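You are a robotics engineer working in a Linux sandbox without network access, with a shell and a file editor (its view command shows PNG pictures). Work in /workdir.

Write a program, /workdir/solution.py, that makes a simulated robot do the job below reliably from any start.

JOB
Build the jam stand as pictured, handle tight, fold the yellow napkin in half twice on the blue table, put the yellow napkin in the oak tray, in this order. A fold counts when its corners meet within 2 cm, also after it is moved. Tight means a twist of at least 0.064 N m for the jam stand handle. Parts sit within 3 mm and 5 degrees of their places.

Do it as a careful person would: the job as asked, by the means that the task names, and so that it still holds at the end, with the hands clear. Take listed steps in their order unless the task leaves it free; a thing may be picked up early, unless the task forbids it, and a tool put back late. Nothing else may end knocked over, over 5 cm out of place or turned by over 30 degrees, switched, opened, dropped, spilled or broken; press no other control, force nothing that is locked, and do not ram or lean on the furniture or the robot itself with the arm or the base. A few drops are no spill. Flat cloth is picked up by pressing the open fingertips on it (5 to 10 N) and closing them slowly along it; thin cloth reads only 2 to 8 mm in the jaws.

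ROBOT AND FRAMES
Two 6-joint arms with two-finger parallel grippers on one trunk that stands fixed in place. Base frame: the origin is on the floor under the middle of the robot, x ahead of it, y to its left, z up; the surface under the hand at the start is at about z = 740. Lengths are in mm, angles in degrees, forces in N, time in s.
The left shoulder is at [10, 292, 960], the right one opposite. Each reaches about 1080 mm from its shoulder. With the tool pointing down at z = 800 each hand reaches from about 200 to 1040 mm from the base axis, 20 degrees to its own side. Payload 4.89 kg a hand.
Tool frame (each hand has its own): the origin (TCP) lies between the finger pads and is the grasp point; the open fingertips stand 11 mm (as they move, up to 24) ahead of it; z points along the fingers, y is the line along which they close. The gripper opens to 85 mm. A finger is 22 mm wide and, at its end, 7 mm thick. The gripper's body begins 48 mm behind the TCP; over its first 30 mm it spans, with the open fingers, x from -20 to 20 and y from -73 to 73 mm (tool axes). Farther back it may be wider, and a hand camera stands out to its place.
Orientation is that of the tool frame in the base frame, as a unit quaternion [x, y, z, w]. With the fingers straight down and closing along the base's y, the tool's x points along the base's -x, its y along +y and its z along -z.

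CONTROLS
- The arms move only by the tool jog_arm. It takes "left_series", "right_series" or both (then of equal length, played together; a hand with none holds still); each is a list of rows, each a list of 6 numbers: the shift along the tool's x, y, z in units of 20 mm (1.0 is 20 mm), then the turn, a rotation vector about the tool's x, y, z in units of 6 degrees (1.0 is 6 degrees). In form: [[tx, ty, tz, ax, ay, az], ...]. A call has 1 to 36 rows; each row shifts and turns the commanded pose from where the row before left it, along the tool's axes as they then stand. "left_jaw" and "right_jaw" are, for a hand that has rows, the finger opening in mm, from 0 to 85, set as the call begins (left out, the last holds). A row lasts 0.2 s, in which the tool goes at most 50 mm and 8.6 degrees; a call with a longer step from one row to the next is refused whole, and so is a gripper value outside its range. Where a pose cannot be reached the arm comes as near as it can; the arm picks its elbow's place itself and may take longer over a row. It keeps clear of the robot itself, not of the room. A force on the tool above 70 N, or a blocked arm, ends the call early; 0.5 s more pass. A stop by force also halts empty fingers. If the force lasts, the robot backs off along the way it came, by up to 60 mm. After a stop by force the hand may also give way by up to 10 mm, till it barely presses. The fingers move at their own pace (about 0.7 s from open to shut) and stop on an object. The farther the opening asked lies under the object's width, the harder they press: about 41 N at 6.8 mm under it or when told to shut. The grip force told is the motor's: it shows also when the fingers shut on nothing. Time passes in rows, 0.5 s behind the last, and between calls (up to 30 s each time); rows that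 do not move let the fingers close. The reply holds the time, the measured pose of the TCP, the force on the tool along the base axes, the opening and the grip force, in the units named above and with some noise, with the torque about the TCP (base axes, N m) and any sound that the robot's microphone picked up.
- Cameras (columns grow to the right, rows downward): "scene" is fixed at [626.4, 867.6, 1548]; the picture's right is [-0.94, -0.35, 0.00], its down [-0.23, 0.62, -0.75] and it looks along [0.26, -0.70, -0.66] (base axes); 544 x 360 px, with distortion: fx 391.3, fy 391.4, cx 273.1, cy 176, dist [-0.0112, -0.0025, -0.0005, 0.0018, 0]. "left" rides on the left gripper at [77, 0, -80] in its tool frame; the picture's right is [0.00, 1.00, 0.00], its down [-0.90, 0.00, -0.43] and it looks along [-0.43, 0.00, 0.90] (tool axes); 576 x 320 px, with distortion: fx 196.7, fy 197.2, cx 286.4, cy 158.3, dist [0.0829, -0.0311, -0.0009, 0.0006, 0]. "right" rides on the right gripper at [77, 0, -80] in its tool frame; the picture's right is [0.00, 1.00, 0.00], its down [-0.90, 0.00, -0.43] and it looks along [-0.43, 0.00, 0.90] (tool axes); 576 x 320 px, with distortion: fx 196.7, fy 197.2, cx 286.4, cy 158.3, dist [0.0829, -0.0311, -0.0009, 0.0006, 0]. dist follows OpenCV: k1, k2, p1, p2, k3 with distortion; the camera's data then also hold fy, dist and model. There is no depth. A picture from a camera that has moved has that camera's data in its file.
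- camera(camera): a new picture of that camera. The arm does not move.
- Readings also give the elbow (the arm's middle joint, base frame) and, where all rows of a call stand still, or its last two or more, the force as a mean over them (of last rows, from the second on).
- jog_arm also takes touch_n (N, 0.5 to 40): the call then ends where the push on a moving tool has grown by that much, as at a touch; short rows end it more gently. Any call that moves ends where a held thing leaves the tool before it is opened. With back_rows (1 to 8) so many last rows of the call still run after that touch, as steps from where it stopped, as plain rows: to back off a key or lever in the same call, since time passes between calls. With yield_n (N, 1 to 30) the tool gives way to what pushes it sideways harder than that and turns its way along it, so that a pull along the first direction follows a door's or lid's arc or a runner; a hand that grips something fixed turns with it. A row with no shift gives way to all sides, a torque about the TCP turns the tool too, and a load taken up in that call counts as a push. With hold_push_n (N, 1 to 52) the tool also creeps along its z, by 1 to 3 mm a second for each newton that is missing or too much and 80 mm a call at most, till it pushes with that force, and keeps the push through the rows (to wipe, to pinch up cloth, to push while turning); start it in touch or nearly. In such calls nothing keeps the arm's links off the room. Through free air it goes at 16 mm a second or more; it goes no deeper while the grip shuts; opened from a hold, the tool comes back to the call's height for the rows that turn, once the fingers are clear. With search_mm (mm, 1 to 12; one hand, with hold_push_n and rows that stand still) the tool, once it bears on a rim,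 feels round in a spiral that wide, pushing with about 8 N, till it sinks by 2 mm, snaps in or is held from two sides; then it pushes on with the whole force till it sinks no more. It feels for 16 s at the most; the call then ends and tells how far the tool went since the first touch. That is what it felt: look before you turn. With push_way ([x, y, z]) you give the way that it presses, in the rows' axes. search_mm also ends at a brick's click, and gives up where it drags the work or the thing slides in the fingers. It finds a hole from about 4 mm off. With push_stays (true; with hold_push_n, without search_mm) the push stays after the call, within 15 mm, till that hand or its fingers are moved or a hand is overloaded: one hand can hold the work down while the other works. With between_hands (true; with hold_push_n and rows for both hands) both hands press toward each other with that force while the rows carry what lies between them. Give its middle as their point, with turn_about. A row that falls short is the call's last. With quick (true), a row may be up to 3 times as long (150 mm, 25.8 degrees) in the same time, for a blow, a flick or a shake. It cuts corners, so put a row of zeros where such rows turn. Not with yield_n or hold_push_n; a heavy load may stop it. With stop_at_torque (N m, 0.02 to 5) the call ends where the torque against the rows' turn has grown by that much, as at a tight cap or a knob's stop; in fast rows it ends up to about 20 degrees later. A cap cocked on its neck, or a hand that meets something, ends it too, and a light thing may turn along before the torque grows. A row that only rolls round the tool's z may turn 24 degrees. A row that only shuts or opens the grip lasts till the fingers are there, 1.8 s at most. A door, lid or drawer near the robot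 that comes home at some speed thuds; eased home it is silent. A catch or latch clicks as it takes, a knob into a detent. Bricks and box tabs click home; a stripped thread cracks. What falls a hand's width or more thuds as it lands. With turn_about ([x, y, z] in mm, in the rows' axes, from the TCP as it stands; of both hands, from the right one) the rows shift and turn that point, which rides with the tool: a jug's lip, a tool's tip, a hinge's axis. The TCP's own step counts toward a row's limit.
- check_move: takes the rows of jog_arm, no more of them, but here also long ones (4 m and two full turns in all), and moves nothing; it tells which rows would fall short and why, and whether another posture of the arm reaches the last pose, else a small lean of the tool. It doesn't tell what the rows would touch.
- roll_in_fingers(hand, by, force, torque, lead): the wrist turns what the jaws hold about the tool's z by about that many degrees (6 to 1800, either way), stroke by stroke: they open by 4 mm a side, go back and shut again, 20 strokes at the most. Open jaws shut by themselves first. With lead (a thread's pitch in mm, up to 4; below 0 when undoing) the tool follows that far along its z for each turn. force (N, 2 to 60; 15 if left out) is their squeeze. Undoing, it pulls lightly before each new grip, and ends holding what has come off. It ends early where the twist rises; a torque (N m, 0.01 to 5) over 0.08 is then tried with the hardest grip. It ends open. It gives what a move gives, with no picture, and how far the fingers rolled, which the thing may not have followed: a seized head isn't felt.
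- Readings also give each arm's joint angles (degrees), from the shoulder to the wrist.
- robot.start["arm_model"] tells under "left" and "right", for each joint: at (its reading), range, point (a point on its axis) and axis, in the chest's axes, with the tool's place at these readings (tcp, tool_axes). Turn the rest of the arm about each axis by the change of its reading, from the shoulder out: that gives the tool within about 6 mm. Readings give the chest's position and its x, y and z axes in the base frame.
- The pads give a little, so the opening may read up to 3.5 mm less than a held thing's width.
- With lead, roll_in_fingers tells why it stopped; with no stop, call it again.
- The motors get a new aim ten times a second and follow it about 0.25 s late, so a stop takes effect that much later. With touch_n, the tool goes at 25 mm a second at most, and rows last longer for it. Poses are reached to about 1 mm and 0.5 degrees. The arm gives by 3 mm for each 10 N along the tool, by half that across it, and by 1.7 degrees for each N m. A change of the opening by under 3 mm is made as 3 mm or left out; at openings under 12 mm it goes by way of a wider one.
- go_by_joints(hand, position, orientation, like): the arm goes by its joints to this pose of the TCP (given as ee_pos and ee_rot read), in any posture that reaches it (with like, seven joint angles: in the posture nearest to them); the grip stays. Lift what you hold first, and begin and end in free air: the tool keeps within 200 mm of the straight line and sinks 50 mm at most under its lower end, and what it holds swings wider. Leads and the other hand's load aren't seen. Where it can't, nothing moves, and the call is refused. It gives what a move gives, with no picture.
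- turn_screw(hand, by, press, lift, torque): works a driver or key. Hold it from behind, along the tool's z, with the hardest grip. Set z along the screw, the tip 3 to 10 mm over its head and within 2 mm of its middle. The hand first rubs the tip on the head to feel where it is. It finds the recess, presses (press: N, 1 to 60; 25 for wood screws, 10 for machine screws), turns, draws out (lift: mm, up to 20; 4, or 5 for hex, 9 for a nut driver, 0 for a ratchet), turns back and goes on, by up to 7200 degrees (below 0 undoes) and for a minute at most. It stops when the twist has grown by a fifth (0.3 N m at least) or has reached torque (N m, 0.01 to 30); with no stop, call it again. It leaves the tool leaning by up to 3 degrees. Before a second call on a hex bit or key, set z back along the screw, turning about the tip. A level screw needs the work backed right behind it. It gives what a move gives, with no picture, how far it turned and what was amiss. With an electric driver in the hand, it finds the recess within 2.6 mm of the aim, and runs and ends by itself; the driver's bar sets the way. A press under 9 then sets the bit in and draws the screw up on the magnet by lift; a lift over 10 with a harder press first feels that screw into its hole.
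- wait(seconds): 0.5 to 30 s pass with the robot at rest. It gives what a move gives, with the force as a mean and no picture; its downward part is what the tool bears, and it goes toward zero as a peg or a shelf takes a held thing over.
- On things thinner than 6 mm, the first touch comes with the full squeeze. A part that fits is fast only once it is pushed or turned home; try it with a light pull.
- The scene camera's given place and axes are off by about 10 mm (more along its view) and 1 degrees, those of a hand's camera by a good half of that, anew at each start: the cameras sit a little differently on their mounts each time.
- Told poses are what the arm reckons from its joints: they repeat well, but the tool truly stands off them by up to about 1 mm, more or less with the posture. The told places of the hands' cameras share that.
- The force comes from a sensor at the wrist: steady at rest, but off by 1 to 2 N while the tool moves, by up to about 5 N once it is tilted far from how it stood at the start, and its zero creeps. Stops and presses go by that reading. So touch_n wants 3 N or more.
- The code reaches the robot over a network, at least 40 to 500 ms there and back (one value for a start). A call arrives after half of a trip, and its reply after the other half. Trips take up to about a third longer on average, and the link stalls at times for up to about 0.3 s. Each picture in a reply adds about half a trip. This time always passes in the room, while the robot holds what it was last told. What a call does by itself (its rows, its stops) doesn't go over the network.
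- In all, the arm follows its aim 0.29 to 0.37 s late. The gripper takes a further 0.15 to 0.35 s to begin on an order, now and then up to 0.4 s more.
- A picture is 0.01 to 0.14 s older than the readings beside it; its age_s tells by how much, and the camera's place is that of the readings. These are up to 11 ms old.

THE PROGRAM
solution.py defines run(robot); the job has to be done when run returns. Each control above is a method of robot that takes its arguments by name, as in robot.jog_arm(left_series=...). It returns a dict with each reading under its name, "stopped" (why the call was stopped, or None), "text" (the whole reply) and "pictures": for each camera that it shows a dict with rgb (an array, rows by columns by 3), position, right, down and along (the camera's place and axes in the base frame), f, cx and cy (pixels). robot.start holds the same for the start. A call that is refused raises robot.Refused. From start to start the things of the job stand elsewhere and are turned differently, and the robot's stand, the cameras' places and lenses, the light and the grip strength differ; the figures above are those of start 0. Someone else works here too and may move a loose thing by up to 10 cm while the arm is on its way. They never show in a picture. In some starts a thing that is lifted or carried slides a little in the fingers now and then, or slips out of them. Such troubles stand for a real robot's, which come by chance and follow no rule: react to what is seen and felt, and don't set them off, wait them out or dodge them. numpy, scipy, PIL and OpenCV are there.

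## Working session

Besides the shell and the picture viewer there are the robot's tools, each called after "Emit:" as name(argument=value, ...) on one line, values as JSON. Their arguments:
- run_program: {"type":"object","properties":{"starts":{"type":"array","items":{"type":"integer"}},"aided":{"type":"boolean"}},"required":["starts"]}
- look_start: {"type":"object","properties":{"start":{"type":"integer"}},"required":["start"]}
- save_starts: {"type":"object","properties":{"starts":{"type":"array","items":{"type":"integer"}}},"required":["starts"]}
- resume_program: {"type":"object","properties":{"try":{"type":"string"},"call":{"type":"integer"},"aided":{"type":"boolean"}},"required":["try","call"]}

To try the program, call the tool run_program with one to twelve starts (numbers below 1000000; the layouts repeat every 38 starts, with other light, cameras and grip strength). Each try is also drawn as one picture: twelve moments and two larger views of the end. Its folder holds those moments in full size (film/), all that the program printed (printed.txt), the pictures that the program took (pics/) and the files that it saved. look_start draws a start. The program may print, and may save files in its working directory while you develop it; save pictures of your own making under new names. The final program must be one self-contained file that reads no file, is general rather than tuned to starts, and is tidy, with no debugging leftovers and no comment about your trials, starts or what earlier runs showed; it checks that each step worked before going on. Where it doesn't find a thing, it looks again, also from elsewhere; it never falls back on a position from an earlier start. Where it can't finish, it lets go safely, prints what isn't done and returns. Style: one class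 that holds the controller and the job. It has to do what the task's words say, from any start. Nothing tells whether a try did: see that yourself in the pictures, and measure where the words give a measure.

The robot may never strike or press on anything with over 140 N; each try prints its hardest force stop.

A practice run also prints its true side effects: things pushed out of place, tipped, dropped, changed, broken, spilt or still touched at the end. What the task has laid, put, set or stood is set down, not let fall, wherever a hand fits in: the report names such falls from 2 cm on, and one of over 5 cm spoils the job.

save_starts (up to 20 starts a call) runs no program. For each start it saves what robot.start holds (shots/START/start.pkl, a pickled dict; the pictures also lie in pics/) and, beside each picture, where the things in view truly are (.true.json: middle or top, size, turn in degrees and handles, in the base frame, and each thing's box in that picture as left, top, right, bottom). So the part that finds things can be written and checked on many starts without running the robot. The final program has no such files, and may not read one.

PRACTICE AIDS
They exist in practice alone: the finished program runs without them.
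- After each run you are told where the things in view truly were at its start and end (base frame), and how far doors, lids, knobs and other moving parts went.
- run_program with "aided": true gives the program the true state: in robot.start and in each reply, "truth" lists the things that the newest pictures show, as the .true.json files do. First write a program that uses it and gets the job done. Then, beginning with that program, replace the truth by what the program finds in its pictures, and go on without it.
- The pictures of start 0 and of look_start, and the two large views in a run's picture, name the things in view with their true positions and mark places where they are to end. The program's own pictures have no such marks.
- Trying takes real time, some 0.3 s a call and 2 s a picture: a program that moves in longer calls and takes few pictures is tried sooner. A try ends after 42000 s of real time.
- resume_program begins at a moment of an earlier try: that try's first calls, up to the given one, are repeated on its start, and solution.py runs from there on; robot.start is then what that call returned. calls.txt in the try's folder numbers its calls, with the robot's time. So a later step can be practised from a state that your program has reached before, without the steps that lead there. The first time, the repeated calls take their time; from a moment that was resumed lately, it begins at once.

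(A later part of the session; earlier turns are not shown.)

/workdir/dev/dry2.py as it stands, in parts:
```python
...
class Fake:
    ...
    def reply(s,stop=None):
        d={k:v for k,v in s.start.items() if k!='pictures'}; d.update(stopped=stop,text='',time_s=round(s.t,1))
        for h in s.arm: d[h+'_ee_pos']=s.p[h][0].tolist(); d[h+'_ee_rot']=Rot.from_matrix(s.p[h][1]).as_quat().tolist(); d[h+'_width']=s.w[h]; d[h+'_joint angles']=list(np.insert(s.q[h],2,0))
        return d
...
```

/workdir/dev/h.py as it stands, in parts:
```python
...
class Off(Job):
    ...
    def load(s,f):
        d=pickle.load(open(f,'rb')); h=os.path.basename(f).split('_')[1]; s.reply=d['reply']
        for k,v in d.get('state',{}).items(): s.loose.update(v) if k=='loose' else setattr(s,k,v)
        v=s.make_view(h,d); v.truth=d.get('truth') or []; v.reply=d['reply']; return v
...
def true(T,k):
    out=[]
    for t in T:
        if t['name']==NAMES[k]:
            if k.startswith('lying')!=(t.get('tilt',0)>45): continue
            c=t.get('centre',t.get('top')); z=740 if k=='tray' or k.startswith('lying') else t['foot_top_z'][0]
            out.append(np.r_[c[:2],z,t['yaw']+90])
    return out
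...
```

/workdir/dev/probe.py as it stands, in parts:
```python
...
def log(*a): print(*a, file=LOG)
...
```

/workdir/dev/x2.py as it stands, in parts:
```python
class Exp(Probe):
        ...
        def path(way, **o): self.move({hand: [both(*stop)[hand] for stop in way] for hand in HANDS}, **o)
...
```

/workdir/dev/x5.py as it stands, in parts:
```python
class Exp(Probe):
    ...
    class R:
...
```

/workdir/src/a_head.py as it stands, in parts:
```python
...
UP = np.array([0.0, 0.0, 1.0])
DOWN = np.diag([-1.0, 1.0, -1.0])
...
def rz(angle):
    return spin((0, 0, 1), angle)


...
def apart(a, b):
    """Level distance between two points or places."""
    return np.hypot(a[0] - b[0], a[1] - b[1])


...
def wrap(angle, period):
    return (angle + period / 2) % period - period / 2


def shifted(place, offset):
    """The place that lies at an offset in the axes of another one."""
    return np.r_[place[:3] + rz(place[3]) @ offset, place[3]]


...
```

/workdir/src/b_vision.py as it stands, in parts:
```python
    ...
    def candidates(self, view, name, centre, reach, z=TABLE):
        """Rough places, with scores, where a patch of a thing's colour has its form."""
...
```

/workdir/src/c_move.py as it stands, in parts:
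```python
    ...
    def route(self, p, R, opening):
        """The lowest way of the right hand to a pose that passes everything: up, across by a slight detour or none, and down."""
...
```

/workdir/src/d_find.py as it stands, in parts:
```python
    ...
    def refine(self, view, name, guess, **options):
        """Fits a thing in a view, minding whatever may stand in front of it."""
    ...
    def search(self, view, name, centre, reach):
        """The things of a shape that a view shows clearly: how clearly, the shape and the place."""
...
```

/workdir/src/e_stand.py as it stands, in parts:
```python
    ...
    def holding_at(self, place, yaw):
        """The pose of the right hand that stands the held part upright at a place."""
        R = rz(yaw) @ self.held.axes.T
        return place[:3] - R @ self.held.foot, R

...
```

View /workdir/view/a.png

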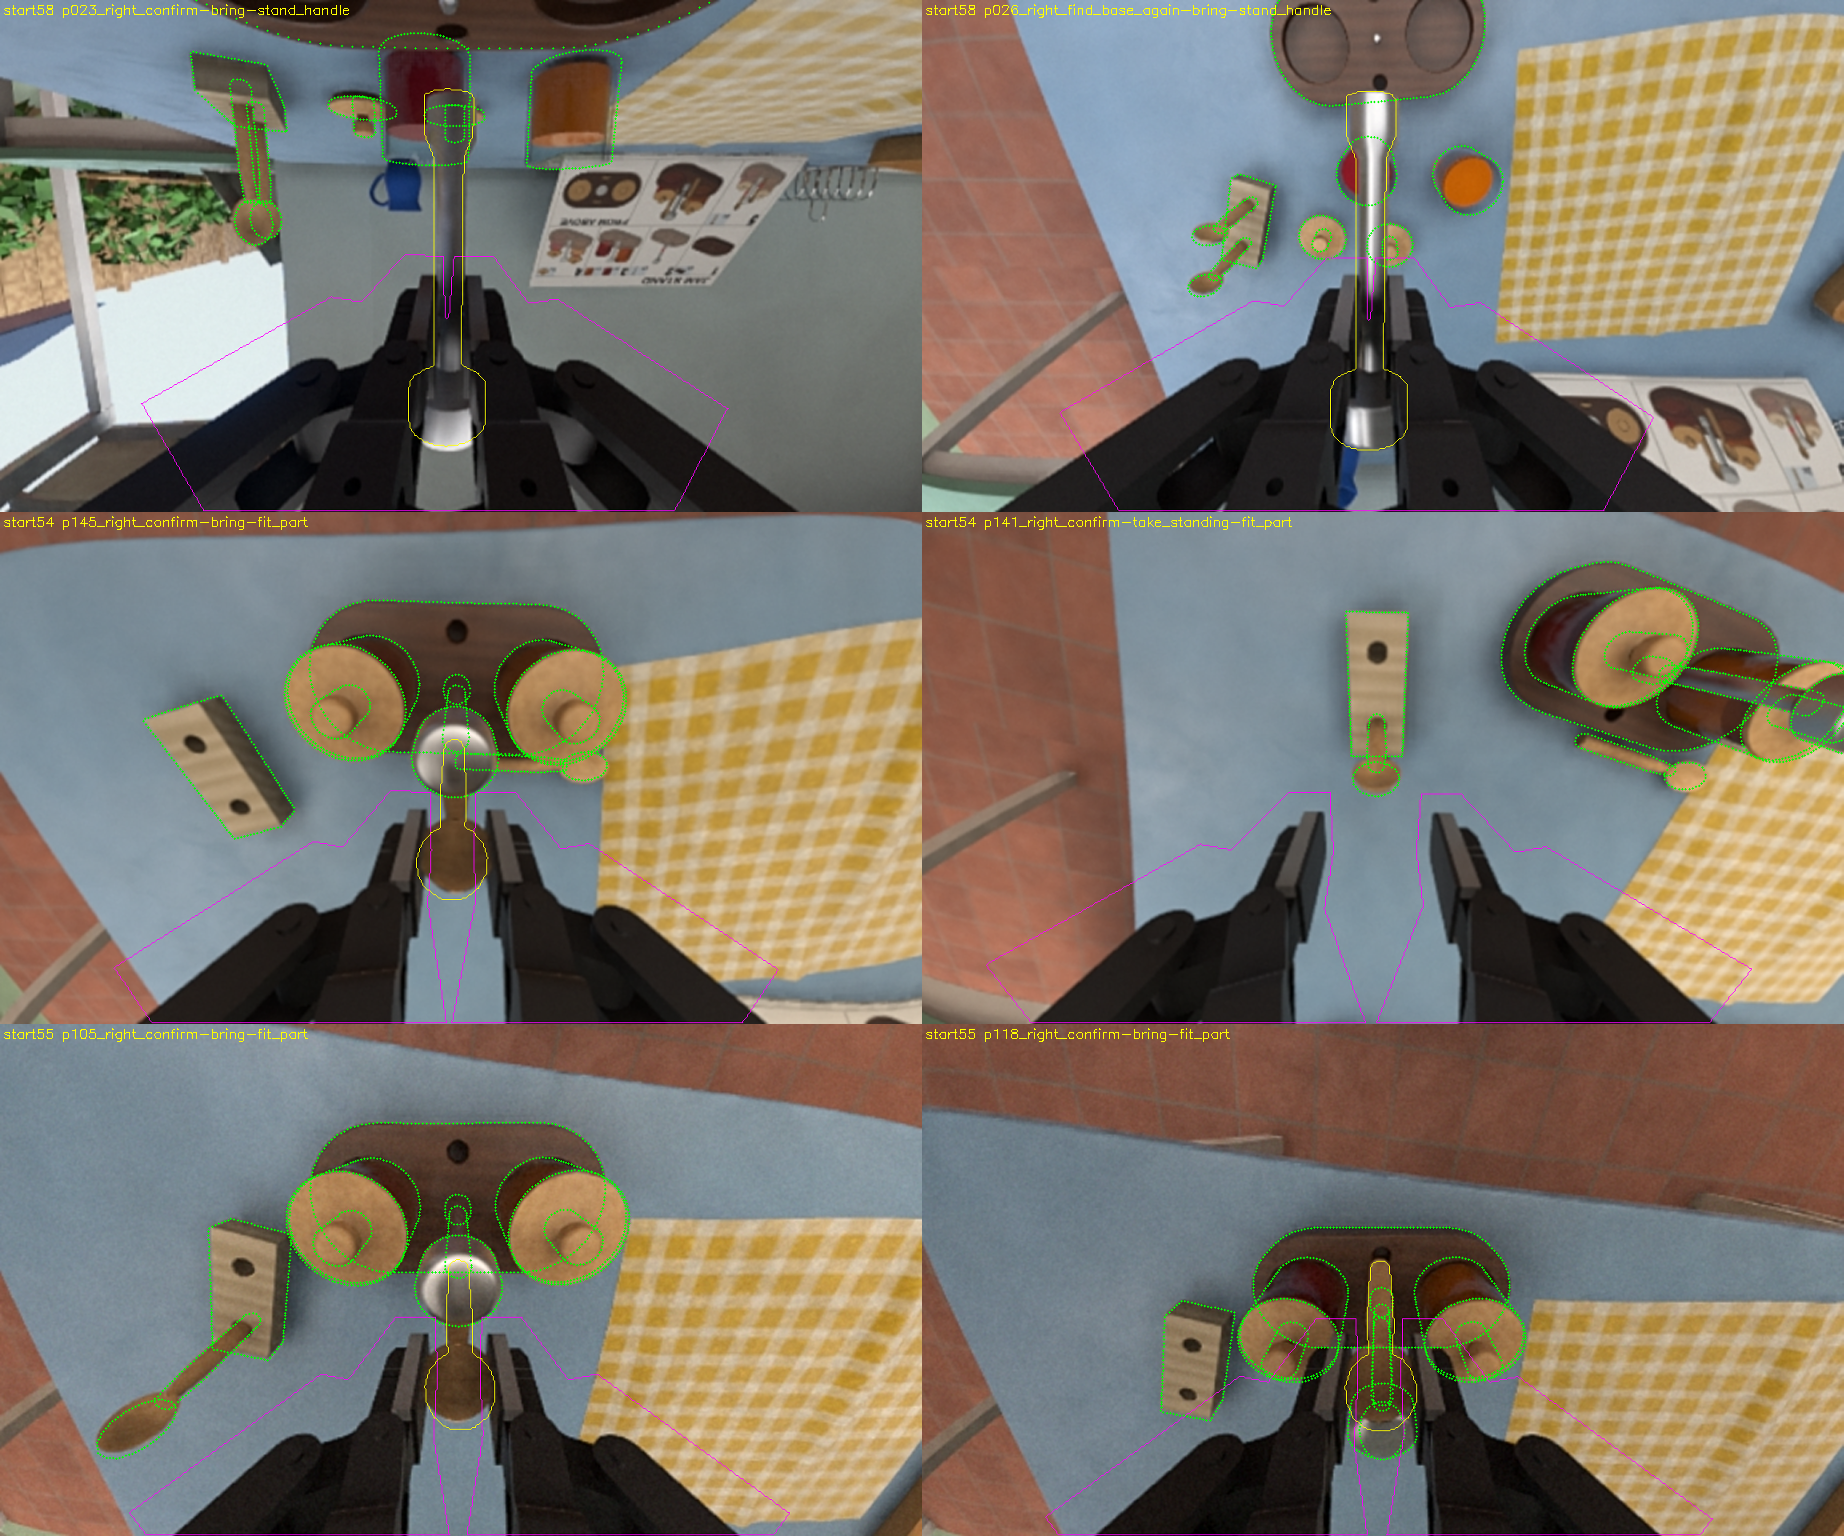

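```bash
cd /workdir; python - <<'E'
import re,glob
for f in sorted(glob.glob('runs/021_*/log.txt')+glob.glob('runs/019_*/log.txt')):
    out=[];cur=None
    for l in open(f):
        m=re.search(r' w ([\d.]+) ([\d.]+)',l)
        if ' grip<' in l: cur=dict(w0=float(m[1]),w=float(m[1]),t=[]); out.append(cur)
        elif cur and ('touch_down' in l or 'travel<bring' in l) and m: cur['w']=float(m[1])
        elif cur and 'TOUCH' in l: cur['t'].append(float(l.split()[1]))
    print(f[5:-8],' | '.join(f"{c['w0']}{'' if abs(c['w']-c['w0'])<0.3 else '>'+str(c['w'])} n{len(c['t'])} {c['t'][-1] if c['t'] else ''}" for c in out))
E
```

```text
019_start38 10.1>9.5 n8 0.1 | 56.0 n18 0.3 | 56.0 n18 0.2 | 56.0>45.1 n0 
019_start39 10.1 n1 -0.2 | 9.7 n2 0.2 | 56.2 n18 0.0 | 56.2>55.4 n18 -0.1 | 56.2>55.4 n18 0.5 | 55.4 n18 0.1
019_start40 9.4 n1 -0.2 | 10.1 n2 0.2 | 56.0 n11 0.1 | 56.0>55.6 n18 0.8 | 55.6>55.3 n15 4.0 | 6.6 n0  | 17.5>17.1 n3 -0.8 | 17.8 n15 1.9 | 23.4 n1 0.1 | 23.4 n5 0.3
019_start41 9.6 n3 0.3 | 55.6 n4 0.0 | 56.0>55.6 n18 1.6 | 55.6>44.8 n0  | 55.6 n18 -0.2 | 55.6 n15 0.5 | 18.0 n1 0.1 | 18.0 n1 0.0 | 23.6 n1 0.1 | 23.6 n4 0.0
019_start42 
019_start43 10.0>9.6 n3 0.0 | 55.9 n18 -0.1 | 55.5 n18 -0.1 | 55.5 n18 0.4 | 55.5 n18 0.5
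019_start44 9.5 n6 0.5 | 55.9>55.5 n18 3.5 | 55.1 n11 0.1 | 55.5 n18 3.6 | 55.5 n15 3.6 | 17.5 n1 0.1 | 17.5>17.1 n16 2.3 | 23.6 n1 -0.0 | 23.6 n2 0.1
019_start45 10.0>0.0 n0  | 9.6 n2 0.2 | 55.2 n18 0.0 | 55.6 n10 -0.2 | 55.6 n18 -0.3 | 55.6 n16 -0.0 | 17.6>17.2 n10 2.6 | 17.6>17.2 n16 2.6 | 23.6 n1 0.0 | 23.6 n1 0.3
019_start46 
019_start47 9.9 n2 -0.1 | 55.9 n11 0.1 | 55.1 n15 -0.4 | 17.9 n1 -0.2 | 17.9 n6 -0.6 | 23.6 n1 0.2 | 23.6 n11 0.2
019_start48 9.9 n6 0.4 | 56.1 n10 -0.1 | 56.1 n18 0.1 | 56.1 n18 -0.1 | 56.1 n16 0.3 | 17.7 n1 -0.3 | 17.7>17.1 n16 2.0 | 23.6 n1 -0.1 | 23.6 n1 0.1
019_start52 10.0 n1 0.1 | 9.5 n2 -0.4 | 55.9 n18 0.2 | 55.9 n18 -0.1 | 55.9 n18 0.2 | 55.9 n18 -0.3
021_start53 10.1 n2 0.0 | 55.6 n1 -0.2 | 55.6 n6 -0.1 | 17.5 n1 -0.1 | 17.5 n1 -0.0 | 23.4 n1 0.1 | 23.4 n1 0.3
021_start54 9.6 n2 0.1 | 56.0 n1 0.2 | 56.0 n1 0.0 | 17.6 n1 0.1 | 5.6 n0  | 17.6 n1 -0.3 | 23.6>10.4 n7 14.8 | 23.6 n1 0.2
021_start55 9.6 n2 0.1 | 55.4 n1 0.3 | 55.4 n3 0.0 | 18.2 n1 -0.2 | 17.5 n1 -0.4 | 23.8 n1 0.0 | 23.8 n1 -0.5
021_start56 
021_start57 9.6 n0  | 9.6 n2 0.1 | 55.7 n9 0.0 | 56.0 n1 0.0 | 17.3 n1 0.2 | 17.6 n1 -0.0 | 23.7>22.4 n1 -0.8 | 23.7 n1 0.1
021_start58 9.9>9.5 n1 0.1 | 9.5 n1 0.3 | 9.5 n1 3.6 | 9.5 n1 3.4
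021_start59 10.0 n4 0.0 | 55.9 n4 -0.0 | 55.6 n2 0.2 | 18.0 n1 -0.5 | 18.0 n1 -0.1 | 23.6 n1 -0.1 | 23.6 n1 0.1
021_start60 10.0>9.5 n2 0.2 | 56.0 n1 -0.2 | 56.0 n1 0.2 | 17.5 n1 -0.2 | 18.0 n1 -0.3 | 23.5 n1 -0.1 | 23.5 n3 -0.2
021_start61 9.6 n2 0.2 | 56.1 n3 3.5 | 56.1 n2 0.1 | 17.7 n2 -0.3 | 18.0 n1 -0.2 | 23.6 n3 0.1 | 23.6>13.3 n0 
021_start62 9.9>9.6 n2 0.2 | 55.7 n4 -0.1 | 56.0 n1 0.3 | 17.7 n1 -0.2 | 17.1 n1 -0.1 | 23.5 n1 0.0 | 23.5 n1 0.0
021_start77 9.7 n1 -0.5 | 9.7 n2 0.2 | 56.0 n1 -0.2 | 55.6 n1 0.1 | 17.6 n1 -0.0 | 17.6 n1 0.1 | 23.7 n1 0.0 | 23.7 n1 0.0
021_start78 9.7 n1 -0.3 | 9.7 n4 -0.3 | 56.0 n1 0.4 | 45.2 n0  | 56.0 n2 0.1 | 18.1 n1 -0.1 | 17.6 n1 0.1 | 23.7 n1 -0.1 | 23.7 n1 -0.1
```

```bash
cd /workdir/dev; cat > v22.py <<'E'
from h import *
for d,n in (('021_start61',-1),('021_start54',-2),('021_start57',-2),('021_start55',-1),('021_start55',-2),('021_start59',-1),('021_start59',-2)):
    f=sorted(glob.glob(f'../runs/{d}/*confirm-take_standing*'))[n]; j=Off(); v=j.load(f)
    rider=min(j.riders['block']); blk=j.loose['block'][0]; pl=shifted(blk,rider[1]); R=rz(blk[3])@DOWN; p=pl[:3]+106*UP
    j.riders['block'].remove(rider); j.aim['right']=p,R
    j.held=SimpleNamespace(name='spoon',foot=(pl[:3]-p)@R,axes=R.T@rz(blk[3]),width=23.7)
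    base=j.loose['base'][0]; off=(32 if len(j.riders['base'])==5 else -32,0,6)
    q,S=j.holding_at(shifted(base,off),base[3])
    print(d,os.path.basename(f)[:4],'base',base.round(),'from',p.round(),[w[0].round().tolist() for w in j.route(q+38*UP,S,23.7)])
E
python v22.py
```

```text
021_start61 p122 base [ 683. -300.  740.    4.] from [ 947. -439.  852.] [[947.0, -439.0, 960.0], [737.0, -503.0, 960.0], [651.0, -302.0, 960.0], [651.0, -302.0, 890.0]]
021_start54 p110 base [ 683. -271.  740.   -3.] from [ 719. -450.  852.] [[719.0, -450.0, 876.0], [761.0, -361.0, 883.0], [715.0, -273.0, 890.0], [715.0, -273.0, 890.0]]
021_start57 p124 base [ 685. -309.  740.   -3.] from [ 766. -446.  852.] [[766.0, -446.0, 876.0], [741.0, -378.0, 883.0], [717.0, -311.0, 890.0], [717.0, -311.0, 890.0]]
021_start55 p114 base [ 681. -296.  740.    7.] from [ 792. -444.  852.] [[792.0, -444.0, 936.0], [656.0, -436.0, 936.0], [649.0, -300.0, 936.0], [649.0, -300.0, 890.0]]
021_start55 p101 base [ 681. -296.  740.    8.] from [ 741. -435.  852.] [[741.0, -435.0, 876.0], [763.0, -356.0, 883.0], [712.0, -291.0, 890.0], [712.0, -291.0, 890.0]]
021_start59 p122 base [ 689. -285.  740.    0.] from [ 913. -449.  852.] [[913.0, -449.0, 948.0], [711.0, -482.0, 948.0], [657.0, -285.0, 948.0], [657.0, -285.0, 890.0]]
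021_start59 p109 base [ 689. -285.  740.   -0.] from [ 860. -446.  852.] [[860.0, -446.0, 876.0], [790.0, -365.0, 883.0], [721.0, -285.0, 890.0], [721.0, -285.0, 890.0]]
```

```bash
cd /workdir; awk '/^148 R/{c++} c>=1' runs/021_start54/log.txt | grep -vE "SITS" | head -48 | cut -c1-175; ls runs/021_start54 | tail -32 | tr '\n' ' '
```

```text
148 R 367.5 release<fit_part [715.4, -273.4, 852.4] F [-0.06, -1.03, -0.33] w 38.0 0.0  
149 R 369.1 release<fit_part [715.5, -273.5, 912.8] F [0.5, -0.5, -1.8] w 38.0 0.1  
150 LOOK right fit_part
   FIT spoon [ 713.7 -274.   746.    -2.9] moved [-1.5 -0.7 -0.   0. ] sight 0.34 match 1.00 off [-1.3  1. ] yaw 0.1 z [746.0, 862.0] tilt 0
151 R 372.0 travel<survey [810.4, -340.5, 1008.9] F [-0.61, -0.53, -0.53] w 85.2 0.2  
152 LOOK right survey
   AT base [ 683.2 -271.6  740.    -2.9] off [0.2 1.4] yaw 0.1 z [740.0, 771.0] tilt 0
   AT block [ 743.7 -443.1  740.    14.8] off [ 0.7 -0.1] yaw -0.2 z [740.0, 762.0] tilt 0
   AT lying spoon [ 746.3 -216.9  740.    85.5] off [-0.7  1.1] yaw -0.5 z [739.0, 753.0] tilt 90
   PLAN spoon [ 746.3 -216.9  740.    85.5] True 0 34
153 R 376.6 travel<take_lying<fit_part [750.3, -157.5, 828.3] F [1.81, -0.34, -1.46] w 60.4 0.0  
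154 LOOK right confirm<take_lying<fit_part
   FIT lying spoon [ 746.4 -216.6  740.    85.7] moved [0.1 0.3 0.  0.2] sight 0.77 match 0.64 off [-0.6  1.4] yaw -0.3 z [739.0, 753.0] tilt 90
   PLAN spoon [ 746.4 -216.6  740.    85.7] True 0 34
155 R 378.8 take_lying<fit_part [749.3, -182.2, 785.0] F [1.2, 0.9, -1.4] w 22.4 0.1  
156 R 381.0 take_lying<fit_part [749.2, -189.4, 773.2] F [2.4, 0.8, -1.5] w 22.4 0.1 stopped in row 8 (right hand): the force on the tool changed by as much as was asked; the 
HITCH Hitch('the fingers did not get round the spoon')
157 R 382.7 withdraw<recover [749.1, -189.1, 773.9] F [3.09, 0.65, -1.55] w 36.0 0.0  
158 R 385.6 withdraw<recover [749.5, -169.7, 999.7] F [1.6, -0.8, -2.4] w 36.4 0.1  
159 R 387.6 withdraw<recover [579.6, -330.1, 1039.9] F [0.6, 0.0, -1.7] w 36.4 0.1  
160 R 390.9 travel<survey [810.2, -340.4, 1008.6] F [0.0, -0.39, -0.49] w 85.2 0.0  
161 LOOK right survey
   FIT spoon [ 718.3 -449.6  746.    14.9] moved [0. 0. 0. 0.] sight 1.00 match 0.00 off [   5.3 -175.6] yaw 14.9 z [746.0, 862.0] tilt 0
   FIT spoon [ 768.6 -436.3  746.    14.9] moved [0. 0. 0. 0.] sight 1.00 match 0.00 off [  55.6 -162.3] yaw 14.9 z [746.0, 862.0] tilt 0
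162 R 399.3 travel<survey [908.2, -399.7, 1017.7] F [0.24, -0.25, -0.99] w 85.2 0.0  
163 LOOK right survey
164 R 402.0 travel<survey [784.7, -500.5, 1010.1] F [-0.52, -0.4, -1.03] w 85.2 0.0  
165 LOOK right survey
166 R 405.8 travel<survey [887.9, -198.9, 1016.2] F [0.4, -0.49, -0.89] w 85.2 0.1  
167 LOOK right survey
168 R 408.6 travel<survey [745.0, -201.0, 1010.1] F [-0.55, -0.23, -0.85] w 85.2 0.2  
169 LOOK right survey
170 R 411.9 travel<survey [806.4, -39.7, 1015.9] F [0.09, -0.36, -1.09] w 85.2 0.0  
171 LOOK right survey
HITCH Hitch('not found: base')
172 R 413.9 withdraw<recover [806.3, -39.7, 1015.9] F [-0.13, -0.55, -1.29] w 85.2 0.1  
173 R 415.6 withdraw<recover [806.7, -39.6, 1066.0] F [-0.34, -0.51, -1.18] w 85.2 0.1  
174 R 418.1 withdraw<recover [579.6, -330.0, 1039.8] F [0.4, 0.4, -0.8] w 85.2 0.0  
175 R 420.6 travel<survey [810.5, -340.7, 1009.5] F [0.09, -0.56, -0.69] w 85.2 0.2  
176 LOOK right survey
   FIT spoon [ 718.3 -449.5  746.    14.9] moved [0. 0. 0. 0.] sight 1.00 match 0.00 off [   5.3 -175.5] yaw 14.9 z [746.0, 862.0] tilt 0
   FIT spoon [ 768.6 -436.2  746.    14.9] moved [0. 0. 0. 0.] sight 1.00 match 0.00 off [  55.6 -162.2] yaw 14.9 z [746.0, 862.0] tilt 0
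177 R 428.8 travel<survey [907.0, -400.8, 1017.9] F [0.33, -0.24, -0.91] w 85.2 0.0  
178 LOOK right survey
179 R 431.7 travel<survey [785.4, -500.0, 1010.2] F [-0.77, -0.31, -0.93] w 85.2 0.1  
180 LOOK right survey
181 R 435.7 travel<survey [888.2, -199.9, 1018.0] F [0.15, -0.04, -1.09] w 85.2 0.1  
182 LOOK right survey
p141_right_confirm-take_standing-fit_part.pkl p145_right_confirm-bring-fit_part.pkl p150_right_fit_part.pkl p152_right_survey.pkl p154_right_confirm-take_lying-fit_part.pkl p161_right_survey.pkl p163_right_survey.pkl p165_right_survey.pkl p167_right_survey.pkl p169_right_survey.pkl p171_right_survey.pkl p176_right_survey.pkl p178_right_survey.pkl p180_right_survey.pkl p182_right_survey.pkl p184_right_survey.pkl p186_right_survey.pkl p191_right_survey.pkl p193_right_survey.pkl p195_right_survey.pkl p197_right_survey.pkl p199_right_survey.pkl p201_right_survey.pkl p206_right_survey.pkl p208_right_survey.pkl p210_right_survey.pkl p212_right_survey.pkl p214_right_survey.pkl p216_right_survey.pkl pics printed.txt solution.py 
```

```bash
cd /workdir/dev; cat > v23.py <<'E'
from h import *
import collections
rows=collections.defaultdict(list)
for f in sorted(glob.glob('../runs/021_start*/p*_right_survey.pkl')):
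    j=Off(); v=j.load(f); T=true(v.truth,'base')
    if not T or abs(v.reply['right_ee_pos'][0]-810)>5 or abs(v.reply['right_ee_pos'][1]+340)>5: continue
    t=T[0]; n=len(j.riders['base'])
    if len(rows[n])>9: continue
    j.loose={k:[] for k in j.loose}
    c=[(g,s) for g,s in j.candidates(v,'base',np.array([805,-340]),290)]
    if not c: rows[n].append('none'); continue
    g,s=c[0]; pl,si,ma=j.refine(v,'base',g); _,si0,ma0=j.refine(v,'base',t)
    rows[n].append(f'{s:.2f} d{apart(g,t):.0f},{wrap(g[3]-t[3],180):.0f}>{apart(pl,t):.0f} {si:.2f}/{ma:.2f} ({si0:.2f})')
for n in sorted(rows): print(n,' | '.join(rows[n]))
E
python v23.py
```

```text
0 0.92 d1,0>1 1.00/1.00 (1.00) | 0.92 d2,3>1 1.00/0.99 (1.00) | 0.93 d1,-1>0 0.91/0.98 (0.91) | 0.93 d1,3>0 1.00/1.00 (1.00) | 0.93 d1,3>1 1.00/1.00 (1.00) | 0.95 d2,0>2 0.67/1.00 (0.67) | 0.95 d2,0>2 0.66/1.00 (0.66) | 0.95 d2,0>2 0.68/1.00 (0.68) | 0.95 d2,0>2 0.67/1.00 (0.67) | 0.91 d4,0>2 1.00/1.00 (1.00)
1 0.86 d1,0>1 0.80/0.99 (0.80) | 0.86 d1,0>1 0.86/1.00 (0.86) | 0.85 d2,3>1 0.89/0.99 (0.88) | 0.85 d2,3>1 0.89/0.99 (0.89) | 0.85 d1,-1>0 0.89/1.00 (0.89) | 0.85 d1,-1>0 0.87/0.97 (0.87) | 0.85 d0,3>1 0.90/1.00 (0.90) | 0.86 d2,3>1 0.90/1.00 (0.90) | 0.83 d2,0>1 0.90/1.00 (0.89) | 0.84 d2,0>2 0.90/0.96 (0.89)
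2 0.83 d3,0>1 0.66/0.92 (0.63) | 0.82 d3,3>1 0.71/1.00 (0.68) | 0.82 d3,-1>0 0.67/0.99 (0.67) | 0.72 d0,3>1 0.66/1.00 (0.66) | 0.81 d2,0>1 0.67/1.00 (0.67) | 0.86 d1,-1>0 0.67/1.00 (0.59) | 0.82 d2,2>1 0.68/1.00 (0.66) | 0.81 d1,-1>1 0.56/1.00 (0.56) | 0.82 d1,3>0 0.69/1.00 (0.69) | 0.82 d3,1>2 0.68/1.00 (0.68)
3 0.72 d3,0>1 0.42/1.00 (0.41) | 0.73 d3,3>1 0.52/0.98 (0.44) | 0.69 d3,-1>0 0.46/1.00 (0.44) | 0.75 d0,3>1 0.44/1.00 (0.44) | 0.79 d4,0>1 0.50/1.00 (0.45) | 0.69 d1,-1>1 0.43/1.00 (0.45) | 0.77 d2,2>1 0.44/1.00 (0.41) | 0.80 d2,-1>2 0.44/1.00 (0.42) | 0.69 d1,3>0 0.43/1.00 (0.45) | 0.68 d2,1>2 0.49/1.00 (0.43)
4 0.54 d1,0>2 0.40/1.00 (0.41) | 0.57 d2,3>1 0.40/1.00 (0.43) | 0.56 d2,3>1 0.38/1.00 (0.43) | 0.52 d3,-1>0 0.45/1.00 (0.44) | 0.54 d0,3>1 0.43/1.00 (0.42) | 0.51 d4,0>1 0.48/1.00 (0.45) | 0.50 d3,-1>1 0.42/1.00 (0.44) | 0.59 d2,2>1 0.41/1.00 (0.42) | 0.64 d3,-1>2 0.36/1.00 (0.42) | 0.51 d1,3>1 0.41/1.00 (0.44)
5 0.42 d3,0>2 0.40/1.00 (0.40) | 0.43 d2,-3>1 0.44/1.00 (0.43) | 0.42 d2,3>1 0.39/0.83 (0.44) | 0.41 d1,-1>0 0.43/1.00 (0.43) | 0.39 d3,-1>0 0.41/1.00 (0.44) | 0.42 d5,-3>1 0.40/1.00 (0.42) | 0.40 d2,-3>1 0.42/1.00 (0.42) | 0.44 d2,0>1 0.46/1.00 (0.44) | 0.44 d3,-1>1 0.44/1.00 (0.45) | 0.41 d2,2>1 0.40/1.00 (0.42)
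6 0.39 d3,0>2 0.38/1.00 (0.34) | 0.39 d2,-3>5 0.46/0.62 (0.40) | 0.41 d1,0>0 0.45/0.88 (0.40) | 0.41 d1,0>1 0.44/0.86 (0.40) | 0.40 d1,0>0 0.44/0.85 (0.42) | 0.41 d1,0>1 0.44/0.86 (0.41) | 0.41 d2,0>1 0.42/1.00 (0.42) | 0.40 d3,-1>1 0.40/1.00 (0.41) | 0.38 d2,2>1 0.37/1.00 (0.38) | 0.38 d0,2>1 0.36/1.00 (0.37)
7 0.37 d3,0>2 0.37/1.00 (0.35) | 0.37 d3,-1>0 0.37/1.00 (0.37) | 0.37 d5,-3>1 0.40/1.00 (0.39) | 0.40 d2,0>1 0.44/1.00 (0.41) | 0.41 d3,-1>1 0.39/1.00 (0.43) | 0.42 d5,-1>1 0.34/1.00 (0.40) | 0.37 d1,-3>0 0.36/1.00 (0.36) | 0.38 d0,1>2 0.36/1.00 (0.35)
```

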